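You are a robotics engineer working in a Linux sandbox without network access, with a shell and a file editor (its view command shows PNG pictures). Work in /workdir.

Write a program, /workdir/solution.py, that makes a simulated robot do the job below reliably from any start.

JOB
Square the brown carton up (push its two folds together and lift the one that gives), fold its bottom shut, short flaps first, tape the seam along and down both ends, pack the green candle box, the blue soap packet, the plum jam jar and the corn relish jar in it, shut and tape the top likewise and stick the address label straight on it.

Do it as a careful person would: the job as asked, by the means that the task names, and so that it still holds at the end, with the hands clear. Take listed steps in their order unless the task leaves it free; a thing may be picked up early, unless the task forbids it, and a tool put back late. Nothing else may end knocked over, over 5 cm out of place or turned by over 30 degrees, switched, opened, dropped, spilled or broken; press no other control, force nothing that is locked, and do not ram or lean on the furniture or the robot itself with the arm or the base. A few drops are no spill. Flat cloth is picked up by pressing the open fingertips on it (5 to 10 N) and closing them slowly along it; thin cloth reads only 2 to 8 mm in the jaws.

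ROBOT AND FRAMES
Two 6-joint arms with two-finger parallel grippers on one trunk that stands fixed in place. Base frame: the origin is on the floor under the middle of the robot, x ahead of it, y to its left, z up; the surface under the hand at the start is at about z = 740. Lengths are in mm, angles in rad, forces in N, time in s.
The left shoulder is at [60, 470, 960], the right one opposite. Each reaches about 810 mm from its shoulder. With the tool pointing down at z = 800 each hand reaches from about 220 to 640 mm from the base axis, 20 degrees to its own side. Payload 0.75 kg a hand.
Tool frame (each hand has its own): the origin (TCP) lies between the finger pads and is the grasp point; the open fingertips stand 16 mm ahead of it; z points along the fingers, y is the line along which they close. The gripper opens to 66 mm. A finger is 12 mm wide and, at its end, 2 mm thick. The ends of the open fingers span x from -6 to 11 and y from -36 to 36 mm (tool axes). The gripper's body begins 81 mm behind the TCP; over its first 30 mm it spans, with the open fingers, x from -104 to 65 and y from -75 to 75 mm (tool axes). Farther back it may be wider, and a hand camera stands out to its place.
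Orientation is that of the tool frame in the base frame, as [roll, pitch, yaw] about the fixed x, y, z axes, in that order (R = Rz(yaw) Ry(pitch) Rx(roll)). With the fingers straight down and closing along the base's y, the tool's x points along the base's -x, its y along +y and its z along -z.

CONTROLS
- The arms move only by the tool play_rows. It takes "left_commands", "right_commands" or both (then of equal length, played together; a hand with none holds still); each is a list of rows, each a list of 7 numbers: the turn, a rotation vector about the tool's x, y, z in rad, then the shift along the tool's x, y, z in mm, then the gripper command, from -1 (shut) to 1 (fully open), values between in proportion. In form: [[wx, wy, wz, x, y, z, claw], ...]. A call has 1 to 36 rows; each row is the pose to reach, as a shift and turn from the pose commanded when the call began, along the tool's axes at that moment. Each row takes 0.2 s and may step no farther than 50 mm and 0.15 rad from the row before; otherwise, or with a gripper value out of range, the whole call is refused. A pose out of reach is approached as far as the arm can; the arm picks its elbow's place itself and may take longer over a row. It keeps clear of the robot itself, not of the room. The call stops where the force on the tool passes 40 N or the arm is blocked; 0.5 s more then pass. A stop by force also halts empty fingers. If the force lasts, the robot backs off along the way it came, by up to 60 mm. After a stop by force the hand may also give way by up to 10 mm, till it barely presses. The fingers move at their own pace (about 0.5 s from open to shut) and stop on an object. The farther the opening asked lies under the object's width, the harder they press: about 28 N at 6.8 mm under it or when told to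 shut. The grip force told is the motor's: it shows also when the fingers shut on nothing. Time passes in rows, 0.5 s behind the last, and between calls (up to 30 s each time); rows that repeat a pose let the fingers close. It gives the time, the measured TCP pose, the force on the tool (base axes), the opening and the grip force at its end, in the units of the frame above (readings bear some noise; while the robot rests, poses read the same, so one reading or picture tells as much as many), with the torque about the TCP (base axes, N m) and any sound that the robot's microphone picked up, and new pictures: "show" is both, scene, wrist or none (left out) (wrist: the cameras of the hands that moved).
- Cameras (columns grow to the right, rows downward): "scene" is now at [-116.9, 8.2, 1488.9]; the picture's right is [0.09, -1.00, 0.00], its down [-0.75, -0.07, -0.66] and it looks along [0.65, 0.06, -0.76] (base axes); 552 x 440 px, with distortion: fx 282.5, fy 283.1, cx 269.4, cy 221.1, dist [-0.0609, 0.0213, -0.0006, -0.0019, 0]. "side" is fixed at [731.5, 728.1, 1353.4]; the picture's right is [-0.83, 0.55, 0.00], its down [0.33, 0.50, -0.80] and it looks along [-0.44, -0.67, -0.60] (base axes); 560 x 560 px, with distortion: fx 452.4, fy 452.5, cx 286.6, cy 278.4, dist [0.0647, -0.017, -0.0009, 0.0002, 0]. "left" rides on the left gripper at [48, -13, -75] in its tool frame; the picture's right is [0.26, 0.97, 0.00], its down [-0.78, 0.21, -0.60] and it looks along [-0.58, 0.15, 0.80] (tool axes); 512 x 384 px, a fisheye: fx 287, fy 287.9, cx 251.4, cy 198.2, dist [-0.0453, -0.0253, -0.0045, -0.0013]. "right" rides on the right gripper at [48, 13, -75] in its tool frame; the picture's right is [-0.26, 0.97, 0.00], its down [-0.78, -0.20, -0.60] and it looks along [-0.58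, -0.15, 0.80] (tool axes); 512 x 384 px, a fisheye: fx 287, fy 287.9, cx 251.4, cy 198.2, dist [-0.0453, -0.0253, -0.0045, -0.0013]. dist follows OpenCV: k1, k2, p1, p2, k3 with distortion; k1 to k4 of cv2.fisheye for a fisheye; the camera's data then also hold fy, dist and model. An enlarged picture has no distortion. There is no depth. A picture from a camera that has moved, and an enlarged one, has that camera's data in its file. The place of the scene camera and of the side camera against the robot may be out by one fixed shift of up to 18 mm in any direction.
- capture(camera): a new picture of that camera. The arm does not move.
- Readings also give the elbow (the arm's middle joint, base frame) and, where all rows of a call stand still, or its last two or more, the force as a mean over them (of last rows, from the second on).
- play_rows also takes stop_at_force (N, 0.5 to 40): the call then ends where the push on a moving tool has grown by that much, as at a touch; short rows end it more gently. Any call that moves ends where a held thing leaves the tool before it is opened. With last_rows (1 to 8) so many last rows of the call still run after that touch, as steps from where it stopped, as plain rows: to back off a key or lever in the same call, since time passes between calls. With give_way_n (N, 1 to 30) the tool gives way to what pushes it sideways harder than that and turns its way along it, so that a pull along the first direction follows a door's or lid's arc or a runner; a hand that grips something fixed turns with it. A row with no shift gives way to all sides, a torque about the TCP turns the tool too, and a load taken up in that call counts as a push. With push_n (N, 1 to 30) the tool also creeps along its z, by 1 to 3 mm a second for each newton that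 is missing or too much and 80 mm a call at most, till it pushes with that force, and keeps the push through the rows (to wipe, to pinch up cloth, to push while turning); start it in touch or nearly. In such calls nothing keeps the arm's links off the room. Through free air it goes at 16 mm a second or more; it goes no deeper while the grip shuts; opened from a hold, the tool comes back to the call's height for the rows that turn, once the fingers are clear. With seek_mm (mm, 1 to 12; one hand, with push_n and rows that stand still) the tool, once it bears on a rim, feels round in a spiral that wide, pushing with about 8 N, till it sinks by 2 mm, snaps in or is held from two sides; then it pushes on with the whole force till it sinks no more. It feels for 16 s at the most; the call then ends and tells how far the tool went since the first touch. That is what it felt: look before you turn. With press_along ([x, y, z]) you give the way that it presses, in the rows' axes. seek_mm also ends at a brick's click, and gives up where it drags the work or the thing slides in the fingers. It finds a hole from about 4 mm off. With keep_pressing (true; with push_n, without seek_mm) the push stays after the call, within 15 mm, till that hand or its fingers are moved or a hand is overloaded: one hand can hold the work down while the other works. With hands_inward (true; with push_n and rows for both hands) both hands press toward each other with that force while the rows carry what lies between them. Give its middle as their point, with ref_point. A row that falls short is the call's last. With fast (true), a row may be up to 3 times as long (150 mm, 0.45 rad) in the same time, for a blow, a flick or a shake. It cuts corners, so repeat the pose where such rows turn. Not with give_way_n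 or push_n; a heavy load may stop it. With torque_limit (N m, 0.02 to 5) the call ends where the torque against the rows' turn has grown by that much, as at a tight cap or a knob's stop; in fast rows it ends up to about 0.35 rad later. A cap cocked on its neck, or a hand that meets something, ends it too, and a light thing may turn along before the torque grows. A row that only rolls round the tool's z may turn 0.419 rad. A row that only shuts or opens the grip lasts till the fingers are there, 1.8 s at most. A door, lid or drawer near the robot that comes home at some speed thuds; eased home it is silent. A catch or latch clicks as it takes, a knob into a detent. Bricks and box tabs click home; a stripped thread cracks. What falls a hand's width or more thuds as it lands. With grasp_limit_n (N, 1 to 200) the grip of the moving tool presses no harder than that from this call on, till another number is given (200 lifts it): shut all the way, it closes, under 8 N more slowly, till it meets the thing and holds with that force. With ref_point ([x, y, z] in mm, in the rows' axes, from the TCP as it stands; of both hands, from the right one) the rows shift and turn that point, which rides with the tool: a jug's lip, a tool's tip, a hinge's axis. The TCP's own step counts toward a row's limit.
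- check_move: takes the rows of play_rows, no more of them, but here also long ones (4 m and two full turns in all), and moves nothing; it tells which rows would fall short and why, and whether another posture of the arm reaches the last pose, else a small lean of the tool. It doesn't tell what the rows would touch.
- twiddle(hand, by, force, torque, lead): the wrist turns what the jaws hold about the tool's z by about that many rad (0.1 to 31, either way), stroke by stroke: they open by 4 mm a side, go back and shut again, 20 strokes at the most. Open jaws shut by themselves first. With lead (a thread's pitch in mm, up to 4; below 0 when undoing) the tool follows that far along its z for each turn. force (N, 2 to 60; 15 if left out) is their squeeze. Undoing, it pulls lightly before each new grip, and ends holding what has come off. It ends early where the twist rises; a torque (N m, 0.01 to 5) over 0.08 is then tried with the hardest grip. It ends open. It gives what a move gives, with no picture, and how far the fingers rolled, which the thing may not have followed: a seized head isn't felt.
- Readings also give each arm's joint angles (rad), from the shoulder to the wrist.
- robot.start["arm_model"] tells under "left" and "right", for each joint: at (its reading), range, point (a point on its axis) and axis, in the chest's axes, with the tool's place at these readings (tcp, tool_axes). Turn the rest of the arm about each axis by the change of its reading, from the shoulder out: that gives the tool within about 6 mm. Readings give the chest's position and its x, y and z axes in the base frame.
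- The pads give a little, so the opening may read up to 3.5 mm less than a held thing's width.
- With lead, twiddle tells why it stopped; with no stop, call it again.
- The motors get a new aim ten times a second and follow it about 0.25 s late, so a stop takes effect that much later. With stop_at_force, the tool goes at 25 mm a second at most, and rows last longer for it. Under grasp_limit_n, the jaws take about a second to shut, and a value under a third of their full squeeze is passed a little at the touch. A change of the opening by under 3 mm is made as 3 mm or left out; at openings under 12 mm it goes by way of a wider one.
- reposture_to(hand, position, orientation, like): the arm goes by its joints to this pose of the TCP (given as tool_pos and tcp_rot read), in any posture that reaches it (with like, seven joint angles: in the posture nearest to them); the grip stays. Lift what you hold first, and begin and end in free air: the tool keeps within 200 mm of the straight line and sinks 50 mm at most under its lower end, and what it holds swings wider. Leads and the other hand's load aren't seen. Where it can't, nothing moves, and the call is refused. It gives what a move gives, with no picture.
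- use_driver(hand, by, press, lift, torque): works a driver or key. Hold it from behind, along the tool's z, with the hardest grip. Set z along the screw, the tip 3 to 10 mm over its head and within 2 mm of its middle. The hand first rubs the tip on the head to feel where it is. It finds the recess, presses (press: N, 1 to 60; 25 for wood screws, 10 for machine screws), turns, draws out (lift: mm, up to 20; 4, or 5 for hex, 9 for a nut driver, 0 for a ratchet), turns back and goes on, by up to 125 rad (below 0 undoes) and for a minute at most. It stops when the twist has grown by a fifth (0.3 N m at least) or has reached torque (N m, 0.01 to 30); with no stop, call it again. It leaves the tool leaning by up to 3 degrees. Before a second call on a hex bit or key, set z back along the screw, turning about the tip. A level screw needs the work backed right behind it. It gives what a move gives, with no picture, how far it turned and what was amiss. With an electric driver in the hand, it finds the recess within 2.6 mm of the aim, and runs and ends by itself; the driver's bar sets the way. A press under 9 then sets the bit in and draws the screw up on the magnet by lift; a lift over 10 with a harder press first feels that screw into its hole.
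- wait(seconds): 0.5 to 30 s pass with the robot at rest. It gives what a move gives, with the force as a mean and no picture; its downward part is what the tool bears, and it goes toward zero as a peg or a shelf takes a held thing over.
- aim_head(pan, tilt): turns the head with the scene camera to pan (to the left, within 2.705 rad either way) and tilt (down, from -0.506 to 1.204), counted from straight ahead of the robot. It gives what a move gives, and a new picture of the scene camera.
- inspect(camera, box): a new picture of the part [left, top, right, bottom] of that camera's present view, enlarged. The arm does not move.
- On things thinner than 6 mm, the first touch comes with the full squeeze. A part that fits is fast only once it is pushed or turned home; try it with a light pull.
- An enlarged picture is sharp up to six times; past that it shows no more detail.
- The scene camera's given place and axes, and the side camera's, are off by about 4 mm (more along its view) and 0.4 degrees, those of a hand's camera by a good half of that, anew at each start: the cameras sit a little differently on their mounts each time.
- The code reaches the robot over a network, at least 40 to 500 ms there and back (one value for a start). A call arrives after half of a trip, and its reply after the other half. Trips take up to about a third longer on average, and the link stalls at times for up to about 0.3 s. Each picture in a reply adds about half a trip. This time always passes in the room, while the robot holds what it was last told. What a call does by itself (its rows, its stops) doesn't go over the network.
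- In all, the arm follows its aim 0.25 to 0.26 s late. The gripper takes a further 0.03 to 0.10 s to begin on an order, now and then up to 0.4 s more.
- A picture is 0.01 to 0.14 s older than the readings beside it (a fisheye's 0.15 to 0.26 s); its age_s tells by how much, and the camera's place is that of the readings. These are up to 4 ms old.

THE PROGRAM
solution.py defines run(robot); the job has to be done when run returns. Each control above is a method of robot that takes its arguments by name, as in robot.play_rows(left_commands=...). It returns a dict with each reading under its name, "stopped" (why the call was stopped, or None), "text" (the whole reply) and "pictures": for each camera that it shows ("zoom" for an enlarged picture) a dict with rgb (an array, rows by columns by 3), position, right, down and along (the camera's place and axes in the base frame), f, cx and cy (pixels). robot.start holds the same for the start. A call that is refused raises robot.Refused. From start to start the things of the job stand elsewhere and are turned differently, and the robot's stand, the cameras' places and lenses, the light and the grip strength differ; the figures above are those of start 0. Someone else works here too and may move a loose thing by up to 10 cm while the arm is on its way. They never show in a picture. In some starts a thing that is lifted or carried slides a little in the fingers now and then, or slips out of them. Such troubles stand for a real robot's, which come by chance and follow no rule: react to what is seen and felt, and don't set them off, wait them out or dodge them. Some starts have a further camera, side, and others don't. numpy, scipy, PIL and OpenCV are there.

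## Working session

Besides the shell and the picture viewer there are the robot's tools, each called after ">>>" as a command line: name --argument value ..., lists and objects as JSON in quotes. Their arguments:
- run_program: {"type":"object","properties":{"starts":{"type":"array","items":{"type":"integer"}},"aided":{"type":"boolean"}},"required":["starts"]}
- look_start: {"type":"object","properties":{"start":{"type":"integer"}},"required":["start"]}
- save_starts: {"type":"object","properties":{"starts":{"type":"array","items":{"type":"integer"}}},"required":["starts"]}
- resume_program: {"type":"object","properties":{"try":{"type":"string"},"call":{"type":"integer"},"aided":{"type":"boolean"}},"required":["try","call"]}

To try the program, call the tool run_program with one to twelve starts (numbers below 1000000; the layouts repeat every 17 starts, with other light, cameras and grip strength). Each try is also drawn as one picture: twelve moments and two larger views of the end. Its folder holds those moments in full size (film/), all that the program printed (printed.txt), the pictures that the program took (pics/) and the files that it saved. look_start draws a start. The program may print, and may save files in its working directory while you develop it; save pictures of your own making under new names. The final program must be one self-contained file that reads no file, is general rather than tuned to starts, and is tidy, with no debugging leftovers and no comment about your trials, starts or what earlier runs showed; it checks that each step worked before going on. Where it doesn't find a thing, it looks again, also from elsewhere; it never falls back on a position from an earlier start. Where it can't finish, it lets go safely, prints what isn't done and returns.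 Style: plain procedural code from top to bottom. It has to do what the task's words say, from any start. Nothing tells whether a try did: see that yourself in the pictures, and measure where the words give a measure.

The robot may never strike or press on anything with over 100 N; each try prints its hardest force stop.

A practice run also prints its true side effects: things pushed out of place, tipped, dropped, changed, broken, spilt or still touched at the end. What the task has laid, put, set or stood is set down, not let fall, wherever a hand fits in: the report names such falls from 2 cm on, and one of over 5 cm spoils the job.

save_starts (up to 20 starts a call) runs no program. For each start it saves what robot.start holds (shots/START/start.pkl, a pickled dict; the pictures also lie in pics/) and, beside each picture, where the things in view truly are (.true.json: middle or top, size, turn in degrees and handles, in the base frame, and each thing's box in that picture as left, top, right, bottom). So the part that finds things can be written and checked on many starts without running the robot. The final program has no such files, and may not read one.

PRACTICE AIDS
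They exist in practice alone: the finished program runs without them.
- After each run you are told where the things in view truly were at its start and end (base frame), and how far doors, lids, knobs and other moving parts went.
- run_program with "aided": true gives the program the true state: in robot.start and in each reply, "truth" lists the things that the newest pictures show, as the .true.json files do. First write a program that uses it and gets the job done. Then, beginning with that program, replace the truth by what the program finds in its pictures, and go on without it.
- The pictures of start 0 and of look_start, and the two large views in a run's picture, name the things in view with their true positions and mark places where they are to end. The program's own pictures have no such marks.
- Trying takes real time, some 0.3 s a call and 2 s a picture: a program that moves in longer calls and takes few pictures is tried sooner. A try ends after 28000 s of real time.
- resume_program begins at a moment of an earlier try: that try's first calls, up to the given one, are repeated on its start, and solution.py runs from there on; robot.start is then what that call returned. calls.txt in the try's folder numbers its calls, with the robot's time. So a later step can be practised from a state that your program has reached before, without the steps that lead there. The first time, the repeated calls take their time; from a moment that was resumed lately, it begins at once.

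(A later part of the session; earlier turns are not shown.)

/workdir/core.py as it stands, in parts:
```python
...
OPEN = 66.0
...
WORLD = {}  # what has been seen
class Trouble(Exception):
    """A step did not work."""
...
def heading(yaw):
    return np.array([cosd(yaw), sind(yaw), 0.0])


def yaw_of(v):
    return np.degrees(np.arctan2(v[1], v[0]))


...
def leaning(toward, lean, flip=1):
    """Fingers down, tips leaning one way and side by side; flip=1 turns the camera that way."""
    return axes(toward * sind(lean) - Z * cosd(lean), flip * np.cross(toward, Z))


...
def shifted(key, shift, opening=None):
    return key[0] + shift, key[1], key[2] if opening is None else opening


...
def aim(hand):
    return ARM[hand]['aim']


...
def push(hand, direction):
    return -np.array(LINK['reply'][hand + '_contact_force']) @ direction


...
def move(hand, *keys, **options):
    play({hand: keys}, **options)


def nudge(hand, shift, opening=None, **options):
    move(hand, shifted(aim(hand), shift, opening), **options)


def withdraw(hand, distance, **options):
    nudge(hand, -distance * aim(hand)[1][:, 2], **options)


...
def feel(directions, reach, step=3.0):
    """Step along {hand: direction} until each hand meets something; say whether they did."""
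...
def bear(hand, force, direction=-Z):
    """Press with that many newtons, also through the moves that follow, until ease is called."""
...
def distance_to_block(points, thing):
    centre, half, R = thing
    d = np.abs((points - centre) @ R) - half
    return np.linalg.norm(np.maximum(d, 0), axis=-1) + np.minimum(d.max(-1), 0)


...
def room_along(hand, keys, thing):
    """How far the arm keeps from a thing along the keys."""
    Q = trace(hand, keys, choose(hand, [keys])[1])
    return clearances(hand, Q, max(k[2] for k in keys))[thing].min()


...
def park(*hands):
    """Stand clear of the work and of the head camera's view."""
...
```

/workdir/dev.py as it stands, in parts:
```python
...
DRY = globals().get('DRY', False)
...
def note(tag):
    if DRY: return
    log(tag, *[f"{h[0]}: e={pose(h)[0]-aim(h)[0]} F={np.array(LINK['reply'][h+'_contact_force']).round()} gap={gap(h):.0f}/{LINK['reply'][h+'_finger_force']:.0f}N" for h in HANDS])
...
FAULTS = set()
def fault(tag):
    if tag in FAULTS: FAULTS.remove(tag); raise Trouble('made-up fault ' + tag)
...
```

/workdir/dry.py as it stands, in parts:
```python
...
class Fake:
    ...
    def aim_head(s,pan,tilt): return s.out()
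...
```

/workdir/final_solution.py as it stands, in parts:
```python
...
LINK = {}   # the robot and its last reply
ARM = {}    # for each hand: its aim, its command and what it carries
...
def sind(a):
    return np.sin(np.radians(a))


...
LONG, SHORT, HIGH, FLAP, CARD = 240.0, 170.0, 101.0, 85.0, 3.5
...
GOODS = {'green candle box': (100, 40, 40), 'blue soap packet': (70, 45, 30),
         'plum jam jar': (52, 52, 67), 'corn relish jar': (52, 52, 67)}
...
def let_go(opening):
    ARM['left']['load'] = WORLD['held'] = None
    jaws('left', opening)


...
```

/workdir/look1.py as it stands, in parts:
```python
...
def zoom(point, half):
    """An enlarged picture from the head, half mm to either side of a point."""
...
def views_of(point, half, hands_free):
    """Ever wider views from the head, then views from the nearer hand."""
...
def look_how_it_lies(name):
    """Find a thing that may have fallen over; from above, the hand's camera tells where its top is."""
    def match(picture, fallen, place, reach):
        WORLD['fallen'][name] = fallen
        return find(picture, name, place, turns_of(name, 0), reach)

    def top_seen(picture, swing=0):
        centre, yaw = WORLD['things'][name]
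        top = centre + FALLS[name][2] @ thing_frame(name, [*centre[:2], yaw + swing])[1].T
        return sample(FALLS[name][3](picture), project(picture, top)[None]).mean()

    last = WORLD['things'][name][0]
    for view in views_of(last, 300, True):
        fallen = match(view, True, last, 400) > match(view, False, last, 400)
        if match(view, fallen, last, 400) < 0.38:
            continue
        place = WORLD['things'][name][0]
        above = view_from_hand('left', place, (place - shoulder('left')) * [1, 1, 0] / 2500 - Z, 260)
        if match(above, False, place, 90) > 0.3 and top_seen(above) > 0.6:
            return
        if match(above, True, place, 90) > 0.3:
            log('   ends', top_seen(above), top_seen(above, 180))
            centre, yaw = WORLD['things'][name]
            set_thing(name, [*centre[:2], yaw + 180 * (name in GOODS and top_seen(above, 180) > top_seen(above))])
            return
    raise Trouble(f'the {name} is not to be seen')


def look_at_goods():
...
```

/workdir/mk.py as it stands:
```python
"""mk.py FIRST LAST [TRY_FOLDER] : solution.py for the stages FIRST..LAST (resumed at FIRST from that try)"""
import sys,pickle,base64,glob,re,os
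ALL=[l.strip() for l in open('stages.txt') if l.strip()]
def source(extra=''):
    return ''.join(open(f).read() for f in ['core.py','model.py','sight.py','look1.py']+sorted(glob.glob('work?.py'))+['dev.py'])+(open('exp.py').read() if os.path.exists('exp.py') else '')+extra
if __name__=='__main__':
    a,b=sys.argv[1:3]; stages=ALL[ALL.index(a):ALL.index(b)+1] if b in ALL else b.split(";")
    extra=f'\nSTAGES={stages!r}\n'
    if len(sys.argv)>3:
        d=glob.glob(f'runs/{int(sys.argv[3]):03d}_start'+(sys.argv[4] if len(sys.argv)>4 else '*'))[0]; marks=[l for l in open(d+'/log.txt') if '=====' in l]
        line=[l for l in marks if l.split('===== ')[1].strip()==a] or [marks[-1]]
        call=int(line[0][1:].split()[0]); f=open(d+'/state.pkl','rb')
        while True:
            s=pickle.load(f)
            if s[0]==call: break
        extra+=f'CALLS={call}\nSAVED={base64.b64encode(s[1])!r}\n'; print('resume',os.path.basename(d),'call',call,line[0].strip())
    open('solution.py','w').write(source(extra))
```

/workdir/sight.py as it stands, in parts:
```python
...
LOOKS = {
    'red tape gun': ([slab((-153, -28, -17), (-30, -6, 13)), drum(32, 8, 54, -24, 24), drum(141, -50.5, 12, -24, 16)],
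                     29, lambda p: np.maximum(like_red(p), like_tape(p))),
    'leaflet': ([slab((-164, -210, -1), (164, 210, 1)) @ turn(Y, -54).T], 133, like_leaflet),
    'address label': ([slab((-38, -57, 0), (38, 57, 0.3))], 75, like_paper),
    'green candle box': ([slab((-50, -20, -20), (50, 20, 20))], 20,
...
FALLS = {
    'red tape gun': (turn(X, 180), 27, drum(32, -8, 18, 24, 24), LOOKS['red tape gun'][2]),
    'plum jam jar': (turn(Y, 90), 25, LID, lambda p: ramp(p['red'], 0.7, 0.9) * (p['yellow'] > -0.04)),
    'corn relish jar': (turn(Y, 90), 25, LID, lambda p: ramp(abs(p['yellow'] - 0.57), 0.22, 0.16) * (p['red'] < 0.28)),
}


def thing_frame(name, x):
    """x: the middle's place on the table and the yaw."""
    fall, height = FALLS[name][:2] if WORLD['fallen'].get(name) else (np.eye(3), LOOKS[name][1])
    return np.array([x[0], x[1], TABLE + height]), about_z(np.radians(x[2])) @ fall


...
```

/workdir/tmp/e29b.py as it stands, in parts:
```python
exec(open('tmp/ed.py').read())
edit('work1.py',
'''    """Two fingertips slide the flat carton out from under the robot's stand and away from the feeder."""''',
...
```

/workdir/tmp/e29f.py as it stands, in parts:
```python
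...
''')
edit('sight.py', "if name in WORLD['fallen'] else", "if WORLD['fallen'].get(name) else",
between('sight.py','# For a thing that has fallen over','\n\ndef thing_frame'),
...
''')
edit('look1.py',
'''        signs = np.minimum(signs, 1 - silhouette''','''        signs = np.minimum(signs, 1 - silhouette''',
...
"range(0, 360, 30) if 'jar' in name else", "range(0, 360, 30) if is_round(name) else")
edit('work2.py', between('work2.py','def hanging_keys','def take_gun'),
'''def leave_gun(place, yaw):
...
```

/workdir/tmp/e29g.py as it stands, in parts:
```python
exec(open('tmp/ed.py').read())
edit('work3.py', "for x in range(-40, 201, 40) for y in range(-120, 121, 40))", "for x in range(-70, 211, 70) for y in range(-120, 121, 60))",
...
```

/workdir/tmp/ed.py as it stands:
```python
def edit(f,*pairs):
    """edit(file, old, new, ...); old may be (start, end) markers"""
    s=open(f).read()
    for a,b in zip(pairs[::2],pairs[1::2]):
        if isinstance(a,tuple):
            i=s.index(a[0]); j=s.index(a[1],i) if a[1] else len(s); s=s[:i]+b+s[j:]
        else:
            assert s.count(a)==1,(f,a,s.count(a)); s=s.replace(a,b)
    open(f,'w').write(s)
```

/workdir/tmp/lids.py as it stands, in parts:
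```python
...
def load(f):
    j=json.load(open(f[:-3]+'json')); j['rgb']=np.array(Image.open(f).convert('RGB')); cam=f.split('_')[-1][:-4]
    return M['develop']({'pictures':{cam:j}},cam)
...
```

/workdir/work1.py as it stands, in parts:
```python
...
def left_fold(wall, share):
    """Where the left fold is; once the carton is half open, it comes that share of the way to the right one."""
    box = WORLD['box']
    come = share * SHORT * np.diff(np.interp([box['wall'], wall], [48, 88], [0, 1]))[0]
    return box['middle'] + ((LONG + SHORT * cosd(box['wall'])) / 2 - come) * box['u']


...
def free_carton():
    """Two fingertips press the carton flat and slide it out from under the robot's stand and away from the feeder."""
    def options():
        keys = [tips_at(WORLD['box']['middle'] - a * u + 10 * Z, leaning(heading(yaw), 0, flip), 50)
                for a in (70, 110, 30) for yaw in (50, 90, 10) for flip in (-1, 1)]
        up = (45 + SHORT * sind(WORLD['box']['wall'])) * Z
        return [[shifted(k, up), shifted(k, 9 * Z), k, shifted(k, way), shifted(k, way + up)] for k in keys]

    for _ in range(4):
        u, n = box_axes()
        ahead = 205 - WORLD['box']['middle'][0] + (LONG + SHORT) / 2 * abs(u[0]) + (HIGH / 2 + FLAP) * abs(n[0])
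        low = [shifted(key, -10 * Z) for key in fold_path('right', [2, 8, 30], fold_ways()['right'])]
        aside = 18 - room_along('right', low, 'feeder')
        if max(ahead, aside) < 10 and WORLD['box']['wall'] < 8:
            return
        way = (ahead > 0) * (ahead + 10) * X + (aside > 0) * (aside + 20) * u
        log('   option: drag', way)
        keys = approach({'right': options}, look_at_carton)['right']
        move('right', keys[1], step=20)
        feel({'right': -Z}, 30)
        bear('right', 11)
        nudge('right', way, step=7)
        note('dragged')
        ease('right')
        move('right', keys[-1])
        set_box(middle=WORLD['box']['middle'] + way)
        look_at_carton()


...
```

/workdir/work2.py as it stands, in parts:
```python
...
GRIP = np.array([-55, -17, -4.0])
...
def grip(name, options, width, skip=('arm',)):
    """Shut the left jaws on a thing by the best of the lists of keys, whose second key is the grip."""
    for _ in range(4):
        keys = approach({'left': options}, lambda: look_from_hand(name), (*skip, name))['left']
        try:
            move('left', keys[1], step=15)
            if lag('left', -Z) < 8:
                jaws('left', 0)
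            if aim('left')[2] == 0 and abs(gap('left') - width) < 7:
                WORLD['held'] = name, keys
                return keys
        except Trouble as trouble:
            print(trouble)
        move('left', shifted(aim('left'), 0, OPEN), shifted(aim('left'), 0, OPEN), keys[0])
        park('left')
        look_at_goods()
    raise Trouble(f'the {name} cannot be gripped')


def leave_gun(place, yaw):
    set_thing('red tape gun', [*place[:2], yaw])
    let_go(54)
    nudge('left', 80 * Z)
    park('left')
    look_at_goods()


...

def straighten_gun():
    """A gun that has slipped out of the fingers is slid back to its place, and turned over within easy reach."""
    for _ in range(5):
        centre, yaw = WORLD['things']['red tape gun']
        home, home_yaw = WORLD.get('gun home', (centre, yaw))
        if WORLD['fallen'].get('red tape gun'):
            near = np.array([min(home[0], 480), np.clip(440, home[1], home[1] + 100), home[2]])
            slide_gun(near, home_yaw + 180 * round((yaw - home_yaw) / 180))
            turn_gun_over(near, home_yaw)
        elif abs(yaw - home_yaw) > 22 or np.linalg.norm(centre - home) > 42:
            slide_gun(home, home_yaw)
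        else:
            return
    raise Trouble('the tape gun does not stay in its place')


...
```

```bash
cd /workdir; export OMP_NUM_THREADS=1; python3 - <<'E'
exec(open('tmp/ed.py').read())
edit('sight.py', '''    fall, height = FALLS[name][:2] if WORLD['fallen'].get(name) else (np.eye(3), LOOKS[name][1])
''', '''    fallen = WORLD['fallen'].get(name)
    fall, height = ON_EDGE if fallen == 'on edge' else FALLS[name][:2] if fallen else (np.eye(3), LOOKS[name][1])
''', '''(p['red'] < 0.28)),
}
''', '''(p['red'] < 0.28)),
}
ON_EDGE = turn(Y, -21) @ turn(X, -90), 50  # the gun can also stand on its roll and the end of its handle
''')
edit('look1.py', '''    last = WORLD['things'][name][0]
    for view in views_of(last, 300, True):
        fallen = match(view, True, last, 400) > match(view, False, last, 400)
        if match(view, fallen, last, 400) < 0.38:
''', '''    last, falls = WORLD['things'][name][0], ['over'] if name in GOODS else ['over', 'on edge']
    for view in views_of(last, 300, True):
        seen = {fallen: match(view, fallen, last, 400) for fallen in (None, *falls)}
        if match(view, max(seen, key=seen.get), last, 400) < 0.38:
''', '''match(above, False, place, 90) > 0.3''', '''match(above, None, place, 90) > 0.3''',
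'''        if match(above, True, place, 90) > 0.3:
''', '''        if match(above, max(falls, key=lambda fallen: seen[fallen] + match(above, fallen, place, 90)), place, 90) > 0.3:
''')
edit('work2.py', '''        park('left')
        look_at_goods()
    raise Trouble(f'the {name} cannot be gripped')
''', '''        park('left')
        WORLD['lost'] = name if WORLD['fallen'].get(name) else None
        look_at_goods()
    raise Trouble(f'the {name} cannot be gripped')
''', '''def straighten_gun():''', '''def tip_gun():
    """A gun that stands on edge is taken by its handle and tipped onto its plate."""
    centre, yaw = WORLD['things']['red tape gun']

    def keys(pitch, flip):
        middle, _, G = WORLD['blocks']['red tape gun']
        rim, nose = middle - 24 * G[:, 2] - ON_EDGE[1] * Z, heading(yaw_of(G @ X))
        way = [(rim + M @ (middle + G @ (GRIP - 25 * X) - rim), M @ leaning(nose, pitch, flip), 0)
               for M in (turn(nose, tip) for tip in range(0, 51, 10))]
        return [shifted(way[0], 70 * Z, OPEN), shifted(way[0], 0, OPEN), *way]

    way = grip('red tape gun', lambda: [keys(pitch, flip) for pitch in (21, 5, 35) for flip in (-1, 1)], 32)
    WORLD['lost'] = 'red tape gun'
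    move('left', *way[3:], step=10, bend=4.5)
    let_go(OPEN)
    withdraw('left', 45, step=5)
    leave_gun(centre, yaw)


def straighten_gun():''', '''        if WORLD['fallen'].get('red tape gun'):
            near''', '''        if WORLD['fallen'].get('red tape gun') == 'on edge':
            tip_gun()
        elif WORLD['fallen'].get('red tape gun'):
            near''')
edit('work1.py', '''        aside = 18 - room_along('right', low, 'feeder')
''', '''        fold = left_fold(0, 0) - (LONG + SHORT) * u + np.linspace(-1, 1, 15)[:, None] * (HIGH / 2 + FLAP) * n
        aside = max(18 - room_along('right', low, 'feeder'), -distance_to_block(fold, WORLD['blocks']['feeder']).min())
''', '''        move('right', keys[1], step=20)
        feel({'right': -Z}, 30)
        bear('right', 11)
''', '''        while aim('right')[0][2] > keys[1][0][2] + 1 and push('right', -Z) < 12:  # it may lie on the feeder
            nudge('right', -min(aim('right')[0][2] - keys[1][0][2], 60 if WORLD['box']['wall'] < 8 else 9) * Z, step=20)
            note('pressing')
        if push('right', -Z) < 12:
            feel({'right': -Z}, 30)
        bear('right', 11)
''')
E
grep -n "def nudge" -A4 core.py; grep -n "def push" -A8 core.py; grep -n "def lag" -A5 core.py; grep -n "'red tape gun': (" -A5 sight.py | head -8
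cat > tmp/edge.py <<'E'
import sys,pickle,glob; sys.path.insert(0,'/workdir/tmp'); from lids import *
from multiprocessing import Pool
n='red tape gun'
def sc(p,place,reach):
    o=''
    for f in (None,'over','on edge'):
        W['fallen'][n]=f; m=M['find'](p,n,place,M['turns_of'](n,0),reach); o+=f' {f} {m:.2f} {W["things"][n][0].round()} {W["things"][n][1]:.0f};'
    return o
def job(a):
    if a[0]=='302':
        d='runs/150_start302/pics/'; W.update(blocks={},things={n:(np.array([500,450,770]),-90)},fallen={},box={'state':'lying'}); load(sorted(glob.glob(d+'*zoom.png'))[0]); load(sorted(glob.glob(d+'*left.png'))[1])
        return a[1]+sc(load(d+a[1]+'.png'),np.array([520,450,770.]),400 if 'zoom' in a[1] else 90)
    d,(c,name,p,w,t)=a; W.update(w); t={x['name']:x for x in t}.get(n); W['fallen']={}
    return f'{d[5:17]} {c} {p["size"]} tilt {t and t["tilt"]}'+sc(p,W['things'][n][0],120)
J=[('302',x) for x in ('628_zoom','631_left','636_left')]
for f in sorted(glob.glob('runs/14[78]*/fall.pkl')):
    h=open(f,'rb'); k=0
    try:
        while k<3:
            r=pickle.load(h)
            if r[1]==n: J.append((f,r)); k+=1
    except EOFError: pass
for l in Pool(8).map(job,J): print(l)
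E
time python3 tmp/edge.py
```

```text
293:def nudge(hand, shift, opening=None, **options):
294-    move(hand, shifted(aim(hand), shift, opening), **options)
295-
296-
297-def withdraw(hand, distance, **options):
205:def push(hand, direction):
206-    return -np.array(LINK['reply'][hand + '_contact_force']) @ direction
207-
208-
209-def give(hand, direction):
210-    """How many mm the hand gives way to a newton."""
211-    return 1000 * np.sum((levers(hand, ARM[hand]['q']) @ direction)**2 / STIFFNESS)
212-
213-
200:def lag(hand, direction):
201-    """How far the hand stays behind its aim: a measure of how hard it presses."""
202-    return (aim(hand)[0] - pose(hand)[0]) @ direction
203-
204-
205-def push(hand, direction):
236:    'red tape gun': ([slab((-153, -28, -17), (-30, -6, 13)), drum(32, 8, 54, -24, 24), drum(141, -50.5, 12, -24, 16)],
237-                     29, lambda p: np.maximum(like_red(p), like_tape(p))),
238-    'leaflet': ([slab((-164, -210, -1), (164, 210, 1)) @ turn(Y, -54).T], 133, like_leaflet),
239-    'address label': ([slab((-38, -57, 0), (38, 57, 0.3))], 75, like_paper),
240-    'green candle box': ([slab((-50, -20, -20), (50, 20, 20))], 20,
241-                         lambda p: np.minimum(ramp(p['red'], 0.05, -0.2), ramp(p['yellow'], -0.2, -0.05))),
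--
253:    'red tape gun': (turn(X, 180), 27, drum(32, -8, 18, 24, 24), LOOKS['red tape gun'][2]),
628_zoom None 0.51 [608. 447. 769.] -254; over 0.31 [605. 446. 767.] -234; on edge 0.71 [589. 435. 790.] -234;
631_left None 0.36 [614. 411. 769.] 86; over 0.21 [614. 411. 769.] 86; on edge 0.22 [614. 411. 769.] 86;
636_left None 0.28 [500 450 770] -90; over 0.35 [536. 470. 767.] -72; on edge 0.36 [544. 483. 790.] -70;
147_start265 199 [552 443] tilt 176 None 0.06 [490. 470. 769.] 76; over 0.74 [527. 464. 767.] 72; on edge 0.29 [527. 464. 767.] 72;
147_start265 203 [680 480] tilt 176 None 0.23 [527. 464. 767.] 72; over 0.70 [527. 464. 767.] 73; on edge 0.28 [527. 464. 767.] 73;
147_start265 204 [552 443] tilt 176 None 0.19 [527. 464. 767.] 73; over 0.73 [527. 463. 767.] 72; on edge 0.29 [527. 463. 767.] 72;
147_start266 230 [552 443] tilt 175 None 0.16 [490. 470. 769.] 70; over 0.56 [523. 468. 767.] 68; on edge 0.27 [523. 468. 767.] 68;
147_start266 234 [680 480] tilt 174 None 0.23 [523. 468. 767.] 68; over 0.76 [521. 460. 767.] 67; on edge 0.24 [521. 460. 767.] 67;
147_start266 235 [552 443] tilt 176 None 0.16 [521. 460. 767.] 67; over 0.56 [520. 466. 767.] 67; on edge 0.28 [520. 466. 767.] 67;
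147_start270 255 [552 443] tilt 174 None 0.29 [490. 470. 769.] -66; over 0.49 [462. 459. 767.] -62; on edge 0.32 [440. 452. 790.] -86;
147_start270 259 [680 480] tilt 176 None 0.15 [462. 459. 767.] -62; over 0.71 [467. 460. 767.] -64; on edge 0.33 [449. 465. 790.] -88;
147_start270 260 [552 443] tilt 174 None 0.27 [467. 460. 767.] -64; over 0.50 [464. 460. 767.] -63; on edge 0.27 [464. 460. 767.] -63;
147_start271 434 [552 443] tilt 0 None 0.61 [488. 482. 769.] -98; over 0.29 [488. 482. 769.] -98; on edge 0.26 [488. 482. 769.] -98;
147_start271 438 [680 480] tilt 0 None 0.75 [499. 476. 769.] -97; over 0.52 [501. 475. 767.] -70; on edge 0.29 [501. 475. 767.] -70;
148_start264 80 [552 443] tilt 154 None 0.16 [490. 470. 769.] -62; over 0.21 [490. 470. 769.] -62; on edge 0.17 [490. 470. 769.] -62;
148_start264 81 [552 443] tilt 154 None 0.23 [490. 470. 769.] -62; over 0.27 [490. 470. 769.] -62; on edge 0.22 [490. 470. 769.] -62;
148_start264 82 [552 443] tilt 154 None 0.26 [490. 470. 769.] -62; over 0.35 [464. 459. 767.] -55; on edge 0.29 [464. 459. 767.] -55;
148_start265 80 [552 443] tilt 176 None 0.19 [490. 470. 769.] 76; over 0.72 [525. 464. 767.] 72; on edge 0.29 [525. 464. 767.] 72;
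148_start265 84 [680 480] tilt 176 None 0.19 [525. 464. 767.] 72; over 0.65 [522. 463. 767.] 73; on edge 0.25 [522. 463. 767.] 73;
148_start265 85 [552 443] tilt 176 None 0.36 [526. 458. 769.] 54; over 0.73 [522. 463. 767.] 71; on edge 0.29 [522. 463. 767.] 71;
148_start266 81 [552 443] tilt 176 None 0.14 [490. 470. 769.] 70; over 0.57 [527. 461. 767.] 67; on edge 0.26 [527. 461. 767.] 67;
148_start266 85 [680 480] tilt 176 None 0.11 [527. 461. 767.] 67; over 0.88 [528. 454. 767.] 67; on edge 0.26 [528. 454. 767.] 67;
148_start266 86 [552 443] tilt 176 None 0.20 [528. 454. 767.] 67; over 0.60 [527. 462. 767.] 67; on edge 0.26 [527. 462. 767.] 67;
148_start270 83 [552 443] tilt 176 None 0.22 [490. 470. 769.] -65; over 0.68 [465. 459. 767.] -62; on edge 0.51 [444. 456. 790.] -85;
148_start270 87 [680 480] tilt 174 None 0.38 [467. 459. 769.] -93; over 0.83 [468. 458. 767.] -65; on edge 0.25 [468. 458. 767.] -65;
148_start270 88 [552 443] tilt 175 None 0.24 [468. 458. 767.] -65; over 0.67 [465. 460. 767.] -63; on edge 0.54 [443. 458. 790.] -85;
real	0m4.625s
user	0m4.519s
sys	0m0.586s
```

```bash
cd /workdir; export OMP_NUM_THREADS=1; python3 - <<'E'
exec(open('tmp/ed.py').read())
edit('work1.py', '''        aside = max(18 - room_along('right', low, 'feeder'), -distance_to_block(fold, WORLD['blocks']['feeder']).min())
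''', '''        overlap = (WORLD['box']['wall'] >= 8) * (8 - distance_to_block(fold, WORLD['blocks']['feeder']).min())
        aside = max(18 - room_along('right', low, 'feeder'), overlap)
''', '''        fold = left_fold(0, 0) - (LONG + SHORT) * u + np.linspace(-1, 1, 15)[:, None] * (HIGH / 2 + FLAP) * n
''', '''        fold = left_fold(0, 0) - (LONG + SHORT) * u + 40 * Z + np.linspace(-n, n, 15) * (HIGH / 2 + FLAP)
''', '''        while aim('right')[0][2] > keys[1][0][2] + 1 and push('right', -Z) < 12:  # it may lie on the feeder
            nudge('right', -min(aim('right')[0][2] - keys[1][0][2], 60 if WORLD['box']['wall'] < 8 else 9) * Z, step=20)
            note('pressing')
        if push('right', -Z) < 12:
            feel({'right': -Z}, 30)
''', '''        raised = (overlap > 0) * SHORT * sind(WORLD['box']['wall'])  # a fold over the feeder does not go flat
        move('right', shifted(keys[1], raised * Z), step=20)
        feel({'right': -Z}, 30 + raised)
        note(f'felt, overlap {overlap:.0f}')
''')
E
cat > tmp/edge2.py <<'E'
import sys,pickle,glob,cv2; sys.path.insert(0,'/workdir/tmp'); from lids import *
n='red tape gun'; out=[]
d='runs/150_start302/pics/'; W.update(blocks={},things={n:(np.array([500,450,770]),-90)},fallen={},box={'state':'lying'}); load(sorted(glob.glob(d+'*zoom.png'))[0]); load(sorted(glob.glob(d+'*left.png'))[1])
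for a in ('628_zoom','631_left'):
    p=load(d+a+'.png'); place=W['things'][n][0]
    for f in (None,'over','on edge'):
        W['fallen'][n]=f; m=M['find'](p,n,place,M['turns_of'](n,0),400 if 'zoom' in a else 90); print(a,f,round(m,2),W['things'][n])
    im=np.dstack([np.clip(p['light']*0+M['LOOKS'][n][2](p)*200,0,255)]*3).astype(np.uint8).copy()
    c,y=W['things'][n]
    for part in M['thing_parts'](n,[*c[:2],y]): cv2.polylines(im,[cv2.convexHull(M['project'](p,part).astype(np.int32))],True,(0,255,0))
    out.append(cv2.resize(im,(600,440)))
Image.fromarray(np.hstack(out)).save('tmp/m.png')
E
python3 tmp/edge2.py; cat stages.txt | head -5; python3 mk.py survey open_carton
```

```text
628_zoom None 0.5 (array([607.8, 446.5, 769. ]), np.float64(-253.7122171917558))
628_zoom over 0.31 (array([605.2, 445.7, 767. ]), np.float64(-234.03592407102988))
628_zoom on edge 0.71 (array([589. , 434.7, 790. ]), np.float64(-234.48943699763456))
631_left None 0.42 (array([600.1, 438.5, 769. ]), np.float64(-263.9592612992615))
631_left over 0.26 (array([600.1, 438.5, 769. ]), np.float64(-263.9592612992615))
631_left on edge 0.6 (array([580.3, 424.8, 790. ]), np.float64(-244.36920341888114))
survey
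calibrate
open_carton
fold_bottom_short_flaps
turn_for_taping
```

View /workdir/tmp/m.png

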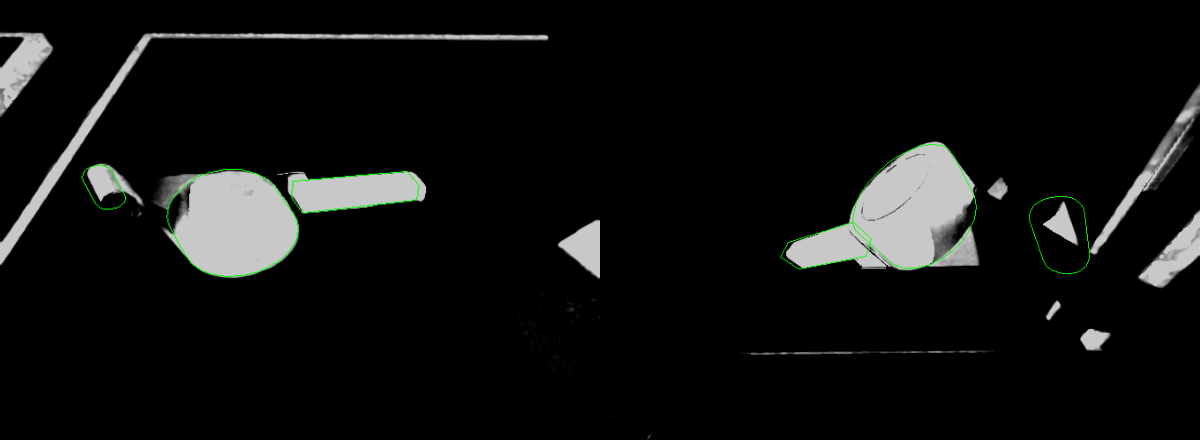

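```bash
cd /workdir; export OMP_NUM_THREADS=1; python3 - <<'E'
exec(open('tmp/ed.py').read())
edit('look1.py', '''    last, falls = WORLD['things'][name][0], ['over'] if name in GOODS else ['over', 'on edge']
''', '''    last, falls = WORLD['things'][name][0], (None, 'over') if name in GOODS else (None, 'over', 'on edge')
''', '''for fallen in (None, *falls)}''', '''for fallen in falls}''',
'''        if match(above, None, place, 90) > 0.3 and''', '''        best = max(falls, key=lambda fallen: seen[fallen] + match(above, fallen, place, 90))
        if best != 'on edge' and match(above, None, place, 90) > 0.3 and''',
'''match(above, max(falls, key=lambda fallen: seen[fallen] + match(above, fallen, place, 90)), place, 90)''', '''match(above, best or 'over', place, 90)''')
E
cat > exp.py <<'E'
def finish(): LINK['robot'].aim_head(pan=2.0, tilt=0)
def peek(side=False): pass
FAULTS.add('behind'); _sbw = step_behind_wall
def step_behind_wall(holding, behind):
    if 'behind' in FAULTS and not DRY:
        ARM['right']['force'] = -8 * Z; move('right', holding, step=8, bend=4); fault('behind')
    _sbw(holding, behind)
E
cat dry.py; python3 mk.py survey open_carton
```

```text
"""Kinematics-only stand-in: dry.py [-v] START... (all stages)"""
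import sys,pickle,json,glob,time,numpy as np
from scipy.spatial.transform import Rotation as Rot
import core as K, mk
class Fake:
    class Refused(Exception): pass
    def __init__(s,n):
        s.start=pickle.load(open(f'shots/{n}/start.pkl','rb')); T={}
        for f in glob.glob(f'shots/{n}/pics/*.true.json'):
            for t in json.load(open(f))['things']: T[t['name']]=t
        if 'red tape gun' not in T:
            c,y={4:((480,370),-82),9:((640,330),-82),13:((610,450),-82),14:((560,390),-60),16:((570,470),-82)}[n]
            T['red tape gun']={'name':'red tape gun','centre':[*c,769],'size':[307,125,58],'yaw':y}
        s.start['truth']=list(T.values()); s.r=dict(s.start); s.calls=0; s.pics=0
        s.cmd={h:(np.array(s.r[h+'_tool_pos']),Rot.from_euler('xyz',s.r[h+'_tcp_rot']).as_matrix()) for h in K.HANDS}
        s.q={h:np.delete(np.array(s.r[h+'_joint angles']),2) for h in K.HANDS}; s.qc={h:s.q[h].copy() for h in K.HANDS}
    def out(s,dt=0.1):
        s.calls+=1; s.r=dict(s.r); s.r['time']=round(s.r['time']+dt,1); s.r['stopped']=None; s.r['text']=''; return s.r
    def play_rows(s,**kw):
        r=s.out(0)
        for h in K.HANDS:
            rows=kw.get(h+'_commands')
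            if not rows: continue
            assert len(rows)<=36
            p0,R0=s.cmd[h]
            for row in rows:
                p=p0+R0@row[3:6]; R=R0@Rot.from_rotvec(row[:3]).as_matrix(); q=K.inverse(h,p,R,s.qc[h])
                if q is None: print('DRY: out of reach',s.M['LINK']['stage'],h,p); continue
                if np.abs(q-s.qc[h]).max()>0.7: print('DRY: jump',s.M['LINK']['stage'],h,p,(q-s.qc[h]).round(2).tolist())
                s.qc[h]=q; w,sag=K.softness(q); s.q[h]=np.clip(s.q[h],q+sag-w,q+sag+w)
            s.cmd[h]=(p,R); pm,Rm=K.forward(h,s.q[h])
            r[h+'_tool_pos']=pm.tolist(); r[h+'_tcp_rot']=Rot.from_matrix(Rm).as_euler('xyz').tolist()
            r[h+'_joint angles']=np.insert(s.q[h],2,0).tolist(); r[h+'_finger_gap']=max(33*(1+rows[-1][6]),s.width(h)); n=len(rows)
        r['time']=round(r['time']+0.2*n+0.6,1)
        return r
    def width(s,h): return s.M['LINK'].get('dry width') if h=='left' and s.M['LINK'].get('dry width') else 2.5
    def wait(s,seconds): return s.out(seconds)
    def capture(s,camera): return s.out()
    def inspect(s,camera,box): return s.out()
    def aim_head(s,pan,tilt): return s.out()
LEAF=[[f+96,e-210,0] for f,e in zip([640,670,660,670,545,572,560,590,730,730,680,620,610,740,700,570,690],[220,230,170,130,170,230,90,160,130,110,50,170,240,160,120,150,230])]
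def one(n):
    import io,contextlib
    buf=io.StringIO()
    with contextlib.redirect_stdout(buf):
        t=time.time(); R=Fake(n); M={'DRY':True,'VERBOSE':'-v' in sys.argv,'TRUE_LEAFLET':'-l' in sys.argv}; exec(compile(mk.source(f'\nSTAGES={mk.ALL!r}\n'),'sol','exec'),M); R.M=M
        def feel(ds,reach,*a): M['play']({h:[M['shifted'](M['aim'](h),(reach-1 if a else 18 if h=='right' and len(ds)>1 else 10)*d)] for h,d in ds.items()}); return True
        def survey():
            W=M['WORLD']; W.update(blocks={},things={}); M['park'](*K.HANDS); T={t['name']:t for t in R.start['truth']}; t=T['brown carton']; u=-K.heading(t['yaw'])
            M['set_box'](state='lying',middle=np.array(t['centre'])-85*u,u=u,wall=2.2,folds=[0]*4)
            for k in (*M['GOODS'],'red tape gun','address label'): M['set_thing'](k,[*T[k]['centre'][:2],T[k]['yaw']])
            M['set_thing']('leaflet',LEAF[n]); M['choose_station']()
        for k in ('calibrate','look_at_carton','look_at','look_at_goods','look_from_hand','look_at_held_gun','likeliest','check_label','glance'): M[k]=lambda *a,**k:None
        M['look_at_held_gun']=lambda *a:True; M['is_bare']=lambda *a:np.zeros(1,bool)
        M['bottom_is_up']=lambda:M['WORLD']['box']['state']=='standing'
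        M['label_slip']=lambda *k:(np.zeros(3),0)
        def grip(name,options,width,*a,g=M['grip']): M['LINK']['dry width']=width; return g(name,options,width,*a)
        def let_go(o,g=M['let_go']): M['LINK']['dry width']=0; return g(o)
        def attempt(step,*a): M['WORLD']['doubts']=[]; return step(*a)
        M.update(grip=grip,let_go=let_go,attempt=attempt)
        M['survey']=survey; exec(open('dry_more.py').read(),M)
        M['feel']=feel; M['squeeze']=lambda:12; M['press_folds']=lambda f:None; M['span']=lambda c=iter(range(0,-1000,-10)):next(c); M['bear']=lambda *a:None; M['run'](R)
    return f"--- {n}: {R.calls} calls {R.r['time']} s, cpu {time.time()-t:.0f} "+' '.join(f'{k}({v})' for k,v in M['LINK'].get('warn',{}).items() if v)+"\n"+buf.getvalue()
if __name__=='__main__':
    from multiprocessing import Pool
    starts=[int(a) for a in sys.argv[1:] if a[0]!='-'] or range(17)
    with Pool(2) as P:
        for s in P.imap(one,starts): print(s,end='')
```

>>> run_program --starts '[303,286,269,302]' --aided true

```text
start 303: the program ran to its end; ended at 378 s after 231 calls; force stops 0; side effects: none; picture: runs/151_start303/film.png
truly, at the start (base frame, mm): brown carton middle [348.0, -29.0, 742.0], turned -78.0 degrees; green candle box middle [390.0, 375.0, 760.0], turned 84.0 degrees; brown carton inside top [305.0, -39.0, 828.0], turned -78.0 degrees; blue soap packet middle [288.0, 239.0, 755.0], turned 179.0 degrees; plum jam jar middle [315.0, 392.0, 773.0], turned -75.0 degrees; corn relish jar middle [335.0, 171.0, 773.0], turned -80.0 degrees; address label middle [536.0, -420.0, 815.0], turned -112.0 degrees; brown carton left wall middle [341.0, 5.0, 749.0], turned to 2.0 degrees (shut 90.0, open 0.0);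 brown carton front bottom flap middle [257.0, -50.0, 742.0], turned to 0.0 degrees (shut 90.0, open 0.0); brown carton left bottom flap middle [253.0, -15.0, 749.0], turned to 0.0 degrees (shut 90.0, open 0.0); brown carton back wall middle [385.0, -195.0, 752.0], turned to 178.0 degrees (shut 90.0, open 0.0); brown carton front top flap middle [440.0, -9.0, 742.0], turned to 0.0 degrees (shut 90.0, open 0.0); brown carton left top flap middle [428.0, 24.0, 749.0], turned to 0.0 degrees (shut 90.0, open 0.0); brown carton back bottom flap middle [293.0, -216.0, 752.0], turned to 0.0 degrees (shut 90.0, open 0.0); brown carton back top flap middle [476.0, -175.0, 752.0], turned to 0.0 degrees (shut 90.0, open 0.0); brown carton right wall middle [393.0, -230.0, 745.0], turned to 2.0 degrees (shut 90.0, open 0.0)
truly, at the end (base frame, mm): brown carton middle [309.0, 68.0, 876.0], turned -146.0 degrees; green candle box middle [390.0, 375.0, 760.0], turned 84.0 degrees; brown carton inside top [358.0, -3.0, 921.0], turned -146.0 degrees; blue soap packet middle [288.0, 239.0, 755.0], turned 179.0 degrees; plum jam jar middle [315.0, 392.0, 773.0], turned -75.0 degrees; corn relish jar middle [457.0, 258.0, 773.0], turned -80.0 degrees; address label middle [537.0, -420.0, 815.0], turned -112.0 degrees; brown carton back bottom flap middle [403.0, -81.0, 970.0], turned to -3.8 degrees (shut 90.0, open 0.0); brown carton right bottom flap middle [255.0, -74.0, 966.0], turned to 0.7 degrees (shut 90.0, open 0.0); brown carton back wall middle [402.0, -79.0, 876.0], turned to 92.4 degrees (shut 90.0, open 0.0); brown carton left bottom flap middle [457.0, 64.0, 966.0], turned to -0.9 degrees (shut 90.0, open 0.0); brown carton front bottom flap middle [310.0, 68.0, 970.0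], turned to 1.2 degrees (shut 90.0, open 0.0); brown carton right wall middle [255.0, -74.0, 876.0], turned to 87.6 degrees (shut 90.0, open 0.0); brown carton left wall middle [456.0, 63.0, 876.0], turned to 87.6 degrees (shut 90.0, open 0.0); brown carton back top flap middle [401.0, -79.0, 783.0], turned to 0.1 degrees (shut 90.0, open 0.0); brown carton right top flap middle [255.0, -74.0, 787.0], turned to 0.4 degrees (shut 90.0, open 0.0)
truly, parts that move: brown carton left wall turns from 90 (shut) to 0 (open) degrees: 2 at the start, 2 to 135 on the way, 87.6 at the end; brown carton front bottom flap turns from 90 (shut) to 0 (open) degrees: 0 at the start, 0 to 3.7 on the way, 1.2 at the end; brown carton left bottom flap turns from 90 (shut) to 0 (open) degrees: 0 at the start, -0.9 to 0 on the way, -0.9 at the end; brown carton back wall turns from 90 (shut) to 0 (open) degrees: 178 at the start, 45 to 178 on the way, 92.4 at the end; brown carton front top flap turns from 90 (shut) to 0 (open) degrees: 0 at the start, 0 to 0.4 on the way, 0.3 at the end; brown carton left top flap turns from 90 (shut) to 0 (open) degrees: 0 at the start, 0 to 0.1 on the way, 0.1 at the end; brown carton back bottom flap turns from 90 (shut) to 0 (open) degrees: 0 at the start, -17.9 to 0 on the way, -3.8 at the end; brown carton back top flap turns from 90 (shut) to 0 (open) degrees: 0 at the start, 0 to 0.1 on the way, 0.1 at the end
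open_carton: made-up fault behind
done 374.4

start 286: the program ran to its end; ended at 402 s after 230 calls; force stops 0; side effects: none; picture: runs/151_start286/film.png
truly, at the start (base frame, mm): brown carton middle [348.0, -29.0, 742.0], turned -78.0 degrees; green candle box middle [390.0, 375.0, 760.0], turned 84.0 degrees; brown carton inside top [305.0, -39.0, 828.0], turned -78.0 degrees; blue soap packet middle [288.0, 239.0, 755.0], turned 179.0 degrees; plum jam jar middle [315.0, 392.0, 773.0], turned -75.0 degrees; corn relish jar middle [335.0, 171.0, 773.0], turned -80.0 degrees; address label middle [536.0, -420.0, 815.0], turned -112.0 degrees; brown carton left wall middle [341.0, 5.0, 749.0], turned to 2.0 degrees (shut 90.0, open 0.0); brown carton front bottom flap middle [257.0, -50.0, 742.0], turned to 0.0 degrees (shut 90.0, open 0.0); brown carton back wall middle [385.0, -195.0, 752.0], turned to 178.0 degrees (shut 90.0, open 0.0); brown carton left bottom flap middle [253.0, -15.0, 749.0], turned to 0.0 degrees (shut 90.0, open 0.0); brown carton back bottom flap middle [293.0, -216.0, 752.0], turned to 0.0 degrees (shut 90.0, open 0.0); brown carton front top flap middle [440.0, -9.0, 742.0], turned to 0.0 degrees (shut 90.0, open 0.0); brown carton left top flap middle [428.0, 24.0, 749.0], turned to 0.0 degrees (shut 90.0, open 0.0); brown carton back top flap middle [476.0, -175.0, 752.0], turned to 0.0 degrees (shut 90.0, open 0.0); red tape gun middle [574.0, 343.0, 769.0], turned -61.0 degrees
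truly, at the end (base frame, mm): brown carton middle [317.0, 71.0, 876.0], turned -146.0 degrees; green candle box middle [390.0, 375.0, 760.0], turned 84.0 degrees; brown carton inside top [365.0, -1.0, 921.0], turned -146.0 degrees; blue soap packet middle [288.0, 239.0, 755.0], turned 179.0 degrees; plum jam jar middle [315.0, 392.0, 773.0], turned -75.0 degrees; corn relish jar middle [456.0, 260.0, 773.0], turned -80.0 degrees; address label middle [537.0, -420.0, 815.0], turned -112.0 degrees; brown carton back bottom flap middle [405.0, -82.0, 970.0], turned to -3.5 degrees (shut 90.0, open 0.0); brown carton right bottom flap middle [260.0, -73.0, 966.0], turned to 0.7 degrees (shut 90.0, open 0.0); brown carton back wall middle [404.0, -80.0, 876.0], turned to 94.2 degrees (shut 90.0, open 0.0); brown carton front bottom flap middle [317.0, 70.0, 970.0], turned to 1.1 degrees (shut 90.0, open 0.0); brown carton left bottom flap middle [462.0, 64.0, 966.0], turned to -0.9 degrees (shut 90.0, open 0.0); brown carton right wall middle [260.0, -73.0, 876.0], turned to 85.8 degrees (shut 90.0, open 0.0); brown carton left wall middle [461.0, 64.0, 876.0], turned to 85.8 degrees (shut 90.0, open 0.0); brown carton back top flap middle [404.0, -79.0, 783.0], turned to 0.1 degrees (shut 90.0, open 0.0); brown carton right top flap middle [260.0, -73.0, 787.0], turned to 0.7 degrees (shut 90.0, open 0.0)
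truly, parts that move: brown carton left wall turns from 90 (shut) to 0 (open) degrees: 2 at the start, 2 to 135 on the way, 85.8 at the end; brown carton front bottom flap turns from 90 (shut) to 0 (open) degrees: 0 at the start, 0 to 3 on the way, 1.1 at the end; brown carton back wall turns from 90 (shut) to 0 (open) degrees: 178 at the start, 45 to 178 on the way, 94.2 at the end; brown carton left bottom flap turns from 90 (shut) to 0 (open) degrees: 0 at the start, -0.9 to 0 on the way, -0.9 at the end; brown carton back bottom flap turns from 90 (shut) to 0 (open) degrees: 0 at the start, -18.5 to 0 on the way, -3.5 at the end; brown carton front top flap turns from 90 (shut) to 0 (open) degrees: 0 at the start, 0 to 0.7 on the way, 0.7 at the end; brown carton left top flap turns from 90 (shut) to 0 (open) degrees: 0 at the start, -0.5 to 0 on the way, -0.5 at the end; brown carton back top flap turns from 90 (shut) to 0 (open) degrees: 0 at the start, 0 to 0.1 on the way, 0.1 at the end
open_carton: made-up fault behind
done 398.3

start 269: the program ran to its end; ended at 424 s after 291 calls; force stops 0; side effects: none; picture: runs/151_start269/film.png
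truly, at the start (base frame, mm): brown carton middle [348.0, -29.0, 742.0], turned -78.0 degrees; green candle box middle [390.0, 375.0, 760.0], turned 84.0 degrees; brown carton inside top [305.0, -39.0, 828.0], turned -78.0 degrees; blue soap packet middle [288.0, 239.0, 755.0], turned 179.0 degrees; plum jam jar middle [315.0, 392.0, 773.0], turned -75.0 degrees; corn relish jar middle [335.0, 171.0, 773.0], turned -80.0 degrees; address label middle [536.0, -420.0, 815.0], turned -112.0 degrees; brown carton left bottom flap middle [253.0, -15.0, 749.0], turned to 0.0 degrees (shut 90.0, open 0.0); brown carton front bottom flap middle [257.0, -50.0, 742.0], turned to 0.0 degrees (shut 90.0, open 0.0); brown carton left wall middle [341.0, 5.0, 749.0], turned to 2.0 degrees (shut 90.0, open 0.0); brown carton back bottom flap middle [293.0, -216.0, 752.0], turned to 0.0 degrees (shut 90.0, open 0.0); brown carton left top flap middle [428.0, 24.0, 749.0], turned to 0.0 degrees (shut 90.0, open 0.0); brown carton back wall middle [385.0, -195.0, 752.0], turned to 178.0 degrees (shut 90.0, open 0.0); brown carton front top flap middle [440.0, -9.0, 742.0], turned to 0.0 degrees (shut 90.0, open 0.0); brown carton back top flap middle [476.0, -175.0, 752.0], turned to 0.0 degrees (shut 90.0, open 0.0); red tape gun middle [574.0, 343.0, 769.0], turned -61.0 degrees
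truly, at the end (base frame, mm): brown carton middle [316.0, 65.0, 876.0], turned -147.0 degrees; green candle box middle [390.0, 375.0, 760.0], turned 84.0 degrees; brown carton inside top [364.0, -7.0, 921.0], turned -147.0 degrees; blue soap packet middle [288.0, 239.0, 755.0], turned 179.0 degrees; plum jam jar middle [315.0, 392.0, 773.0], turned -75.0 degrees; corn relish jar middle [454.0, 263.0, 773.0], turned -76.0 degrees; address label middle [536.0, -420.0, 815.0], turned -112.0 degrees; brown carton back bottom flap middle [402.0, -89.0, 970.0], turned to -3.8 degrees (shut 90.0, open 0.0); brown carton right bottom flap middle [257.0, -77.0, 966.0], turned to 0.4 degrees (shut 90.0, open 0.0); brown carton back wall middle [401.0, -87.0, 876.0], turned to 94.4 degrees (shut 90.0, open 0.0); brown carton front bottom flap middle [317.0, 64.0, 970.0], turned to 1.1 degrees (shut 90.0, open 0.0); brown carton left bottom flap middle [461.0, 56.0, 966.0], turned to -0.9 degrees (shut 90.0, open 0.0); brown carton right wall middle [256.0, -78.0, 876.0], turned to 85.6 degrees (shut 90.0, open 0.0); brown carton left wall middle [460.0, 56.0, 876.0], turned to 85.6 degrees (shut 90.0, open 0.0); brown carton back top flap middle [401.0, -87.0, 783.0], turned to -0.1 degrees (shut 90.0, open 0.0); brown carton right top flap middle [257.0, -77.0, 787.0], turned to 0.6 degrees (shut 90.0, open 0.0)
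truly, parts that move: brown carton left bottom flap turns from 90 (shut) to 0 (open) degrees: 0 at the start, -1 to 0 on the way, -0.9 at the end; brown carton front bottom flap turns from 90 (shut) to 0 (open) degrees: 0 at the start, 0 to 3 on the way, 1.1 at the end; brown carton left wall turns from 90 (shut) to 0 (open) degrees: 2 at the start, 2 to 135 on the way, 85.6 at the end; brown carton back bottom flap turns from 90 (shut) to 0 (open) degrees: 0 at the start, -19.2 to 0 on the way, -3.8 at the end; brown carton left top flap turns from 90 (shut) to 0 (open) degrees: 0 at the start, -0.8 to 0 on the way, -0.8 at the end; brown carton back wall turns from 90 (shut) to 0 (open) degrees: 178 at the start, 45 to 178 on the way, 94.4 at the end; brown carton front top flap turns from 90 (shut) to 0 (open) degrees: 0 at the start, 0 to 0.7 on the way, 0.7 at the end; brown carton back top flap turns from 90 (shut) to 0 (open) degrees: 0 at the start, -0.1 to 0.2 on the way, -0.1 at the end
open_carton: made-up fault behind
done 420.8

start 302: the program ran to its end; ended at 361 s after 253 calls; force stops 0; side effects: none; picture: runs/151_start302/film.png
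truly, at the start (base frame, mm): green candle box middle [461.0, 463.0, 760.0], turned -77.0 degrees; brown carton inside top [425.0, 98.0, 828.0], turned -109.0 degrees; blue soap packet middle [373.0, 302.0, 755.0], turned 78.0 degrees; plum jam jar middle [478.0, 327.0, 773.0], turned 92.0 degrees; corn relish jar middle [337.0, 486.0, 773.0], turned 129.0 degrees; address label middle [430.0, -314.0, 815.0], turned -68.0 degrees; brown carton back bottom flap middle [324.0, -47.0, 752.0], turned to 0.0 degrees (shut 90.0, open 0.0); brown carton back wall middle [413.0, -77.0, 752.0], turned to 178.0 degrees (shut 90.0, open 0.0); brown carton back top flap middle [502.0, -108.0, 752.0], turned to 0.0 degrees (shut 90.0, open 0.0); brown carton front bottom flap middle [379.0, 114.0, 742.0], turned to 0.0 degrees (shut 90.0, open 0.0); brown carton left bottom flap middle [394.0, 146.0, 749.0], turned to 0.0 degrees (shut 90.0, open 0.0); brown carton left wall middle [479.0, 117.0, 749.0], turned to 2.0 degrees (shut 90.0, open 0.0); brown carton front top flap middle [556.0, 53.0, 742.0], turned to 0.0 degrees (shut 90.0, open 0.0); brown carton left top flap middle [564.0, 87.0, 749.0], turned to 0.0 degrees (shut 90.0, open 0.0); label feeder middle [454.0, -304.0, 777.0], turned -68.0 degrees; red tape gun middle [603.0, 406.0, 769.0], turned -88.0 degrees
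truly, at the end (base frame, mm): brown carton middle [342.0, 79.0, 876.0], turned -145.0 degrees; green candle box middle [461.0, 463.0, 760.0], turned -77.0 degrees; brown carton inside top [391.0, 8.0, 921.0], turned -145.0 degrees; blue soap packet middle [373.0, 302.0, 755.0], turned 78.0 degrees; plum jam jar middle [396.0, 402.0, 773.0], turned 93.0 degrees; corn relish jar middle [337.0, 486.0, 773.0], turned 129.0 degrees; address label middle [430.0, -314.0, 815.0], turned -68.0 degrees; brown carton back bottom flap middle [425.0, -74.0, 970.0], turned to -1.2 degrees (shut 90.0, open 0.0); brown carton right bottom flap middle [283.0, -66.0, 966.0], turned to 0.5 degrees (shut 90.0, open 0.0); brown carton back wall middle [424.0, -74.0, 876.0], turned to 96.5 degrees (shut 90.0, open 0.0); brown carton front bottom flap middle [342.0, 79.0, 970.0], turned to 1.0 degrees (shut 90.0, open 0.0); brown carton left bottom flap middle [484.0, 72.0, 966.0], turned to -0.8 degrees (shut 90.0, open 0.0); brown carton right wall middle [283.0, -66.0, 876.0], turned to 83.5 degrees (shut 90.0, open 0.0); brown carton left wall middle [483.0, 72.0, 876.0], turned to 83.5 degrees (shut 90.0, open 0.0); brown carton back top flap middle [424.0, -74.0, 783.0], turned to -0.6 degrees (shut 90.0, open 0.0); brown carton right top flap middle [283.0, -66.0, 787.0], turned to 0.2 degrees (shut 90.0, open 0.0)
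truly, parts that move: brown carton back bottom flap turns from 90 (shut) to 0 (open) degrees: 0 at the start, -12.4 to 0 on the way, -1.2 at the end; brown carton back wall turns from 90 (shut) to 0 (open) degrees: 178 at the start, 45 to 178 on the way, 96.5 at the end; brown carton back top flap turns from 90 (shut) to 0 (open) degrees: 0 at the start, -0.9 to 0 on the way, -0.6 at the end; brown carton front bottom flap turns from 90 (shut) to 0 (open) degrees: 0 at the start, 0 to 2.7 on the way, 1 at the end; brown carton left bottom flap turns from 90 (shut) to 0 (open) degrees: 0 at the start, -1 to 0 on the way, -0.8 at the end; brown carton left wall turns from 90 (shut) to 0 (open) degrees: 2 at the start, 2 to 135 on the way, 83.5 at the end; brown carton front top flap turns from 90 (shut) to 0 (open) degrees: 0 at the start, 0 to 1.1 on the way, 0.9 at the end; brown carton left top flap turns from 90 (shut) to 0 (open) degrees: 0 at the start, -1.2 to 0 on the way, -0.2 at the end
open_carton: made-up fault behind
done 358.1
```

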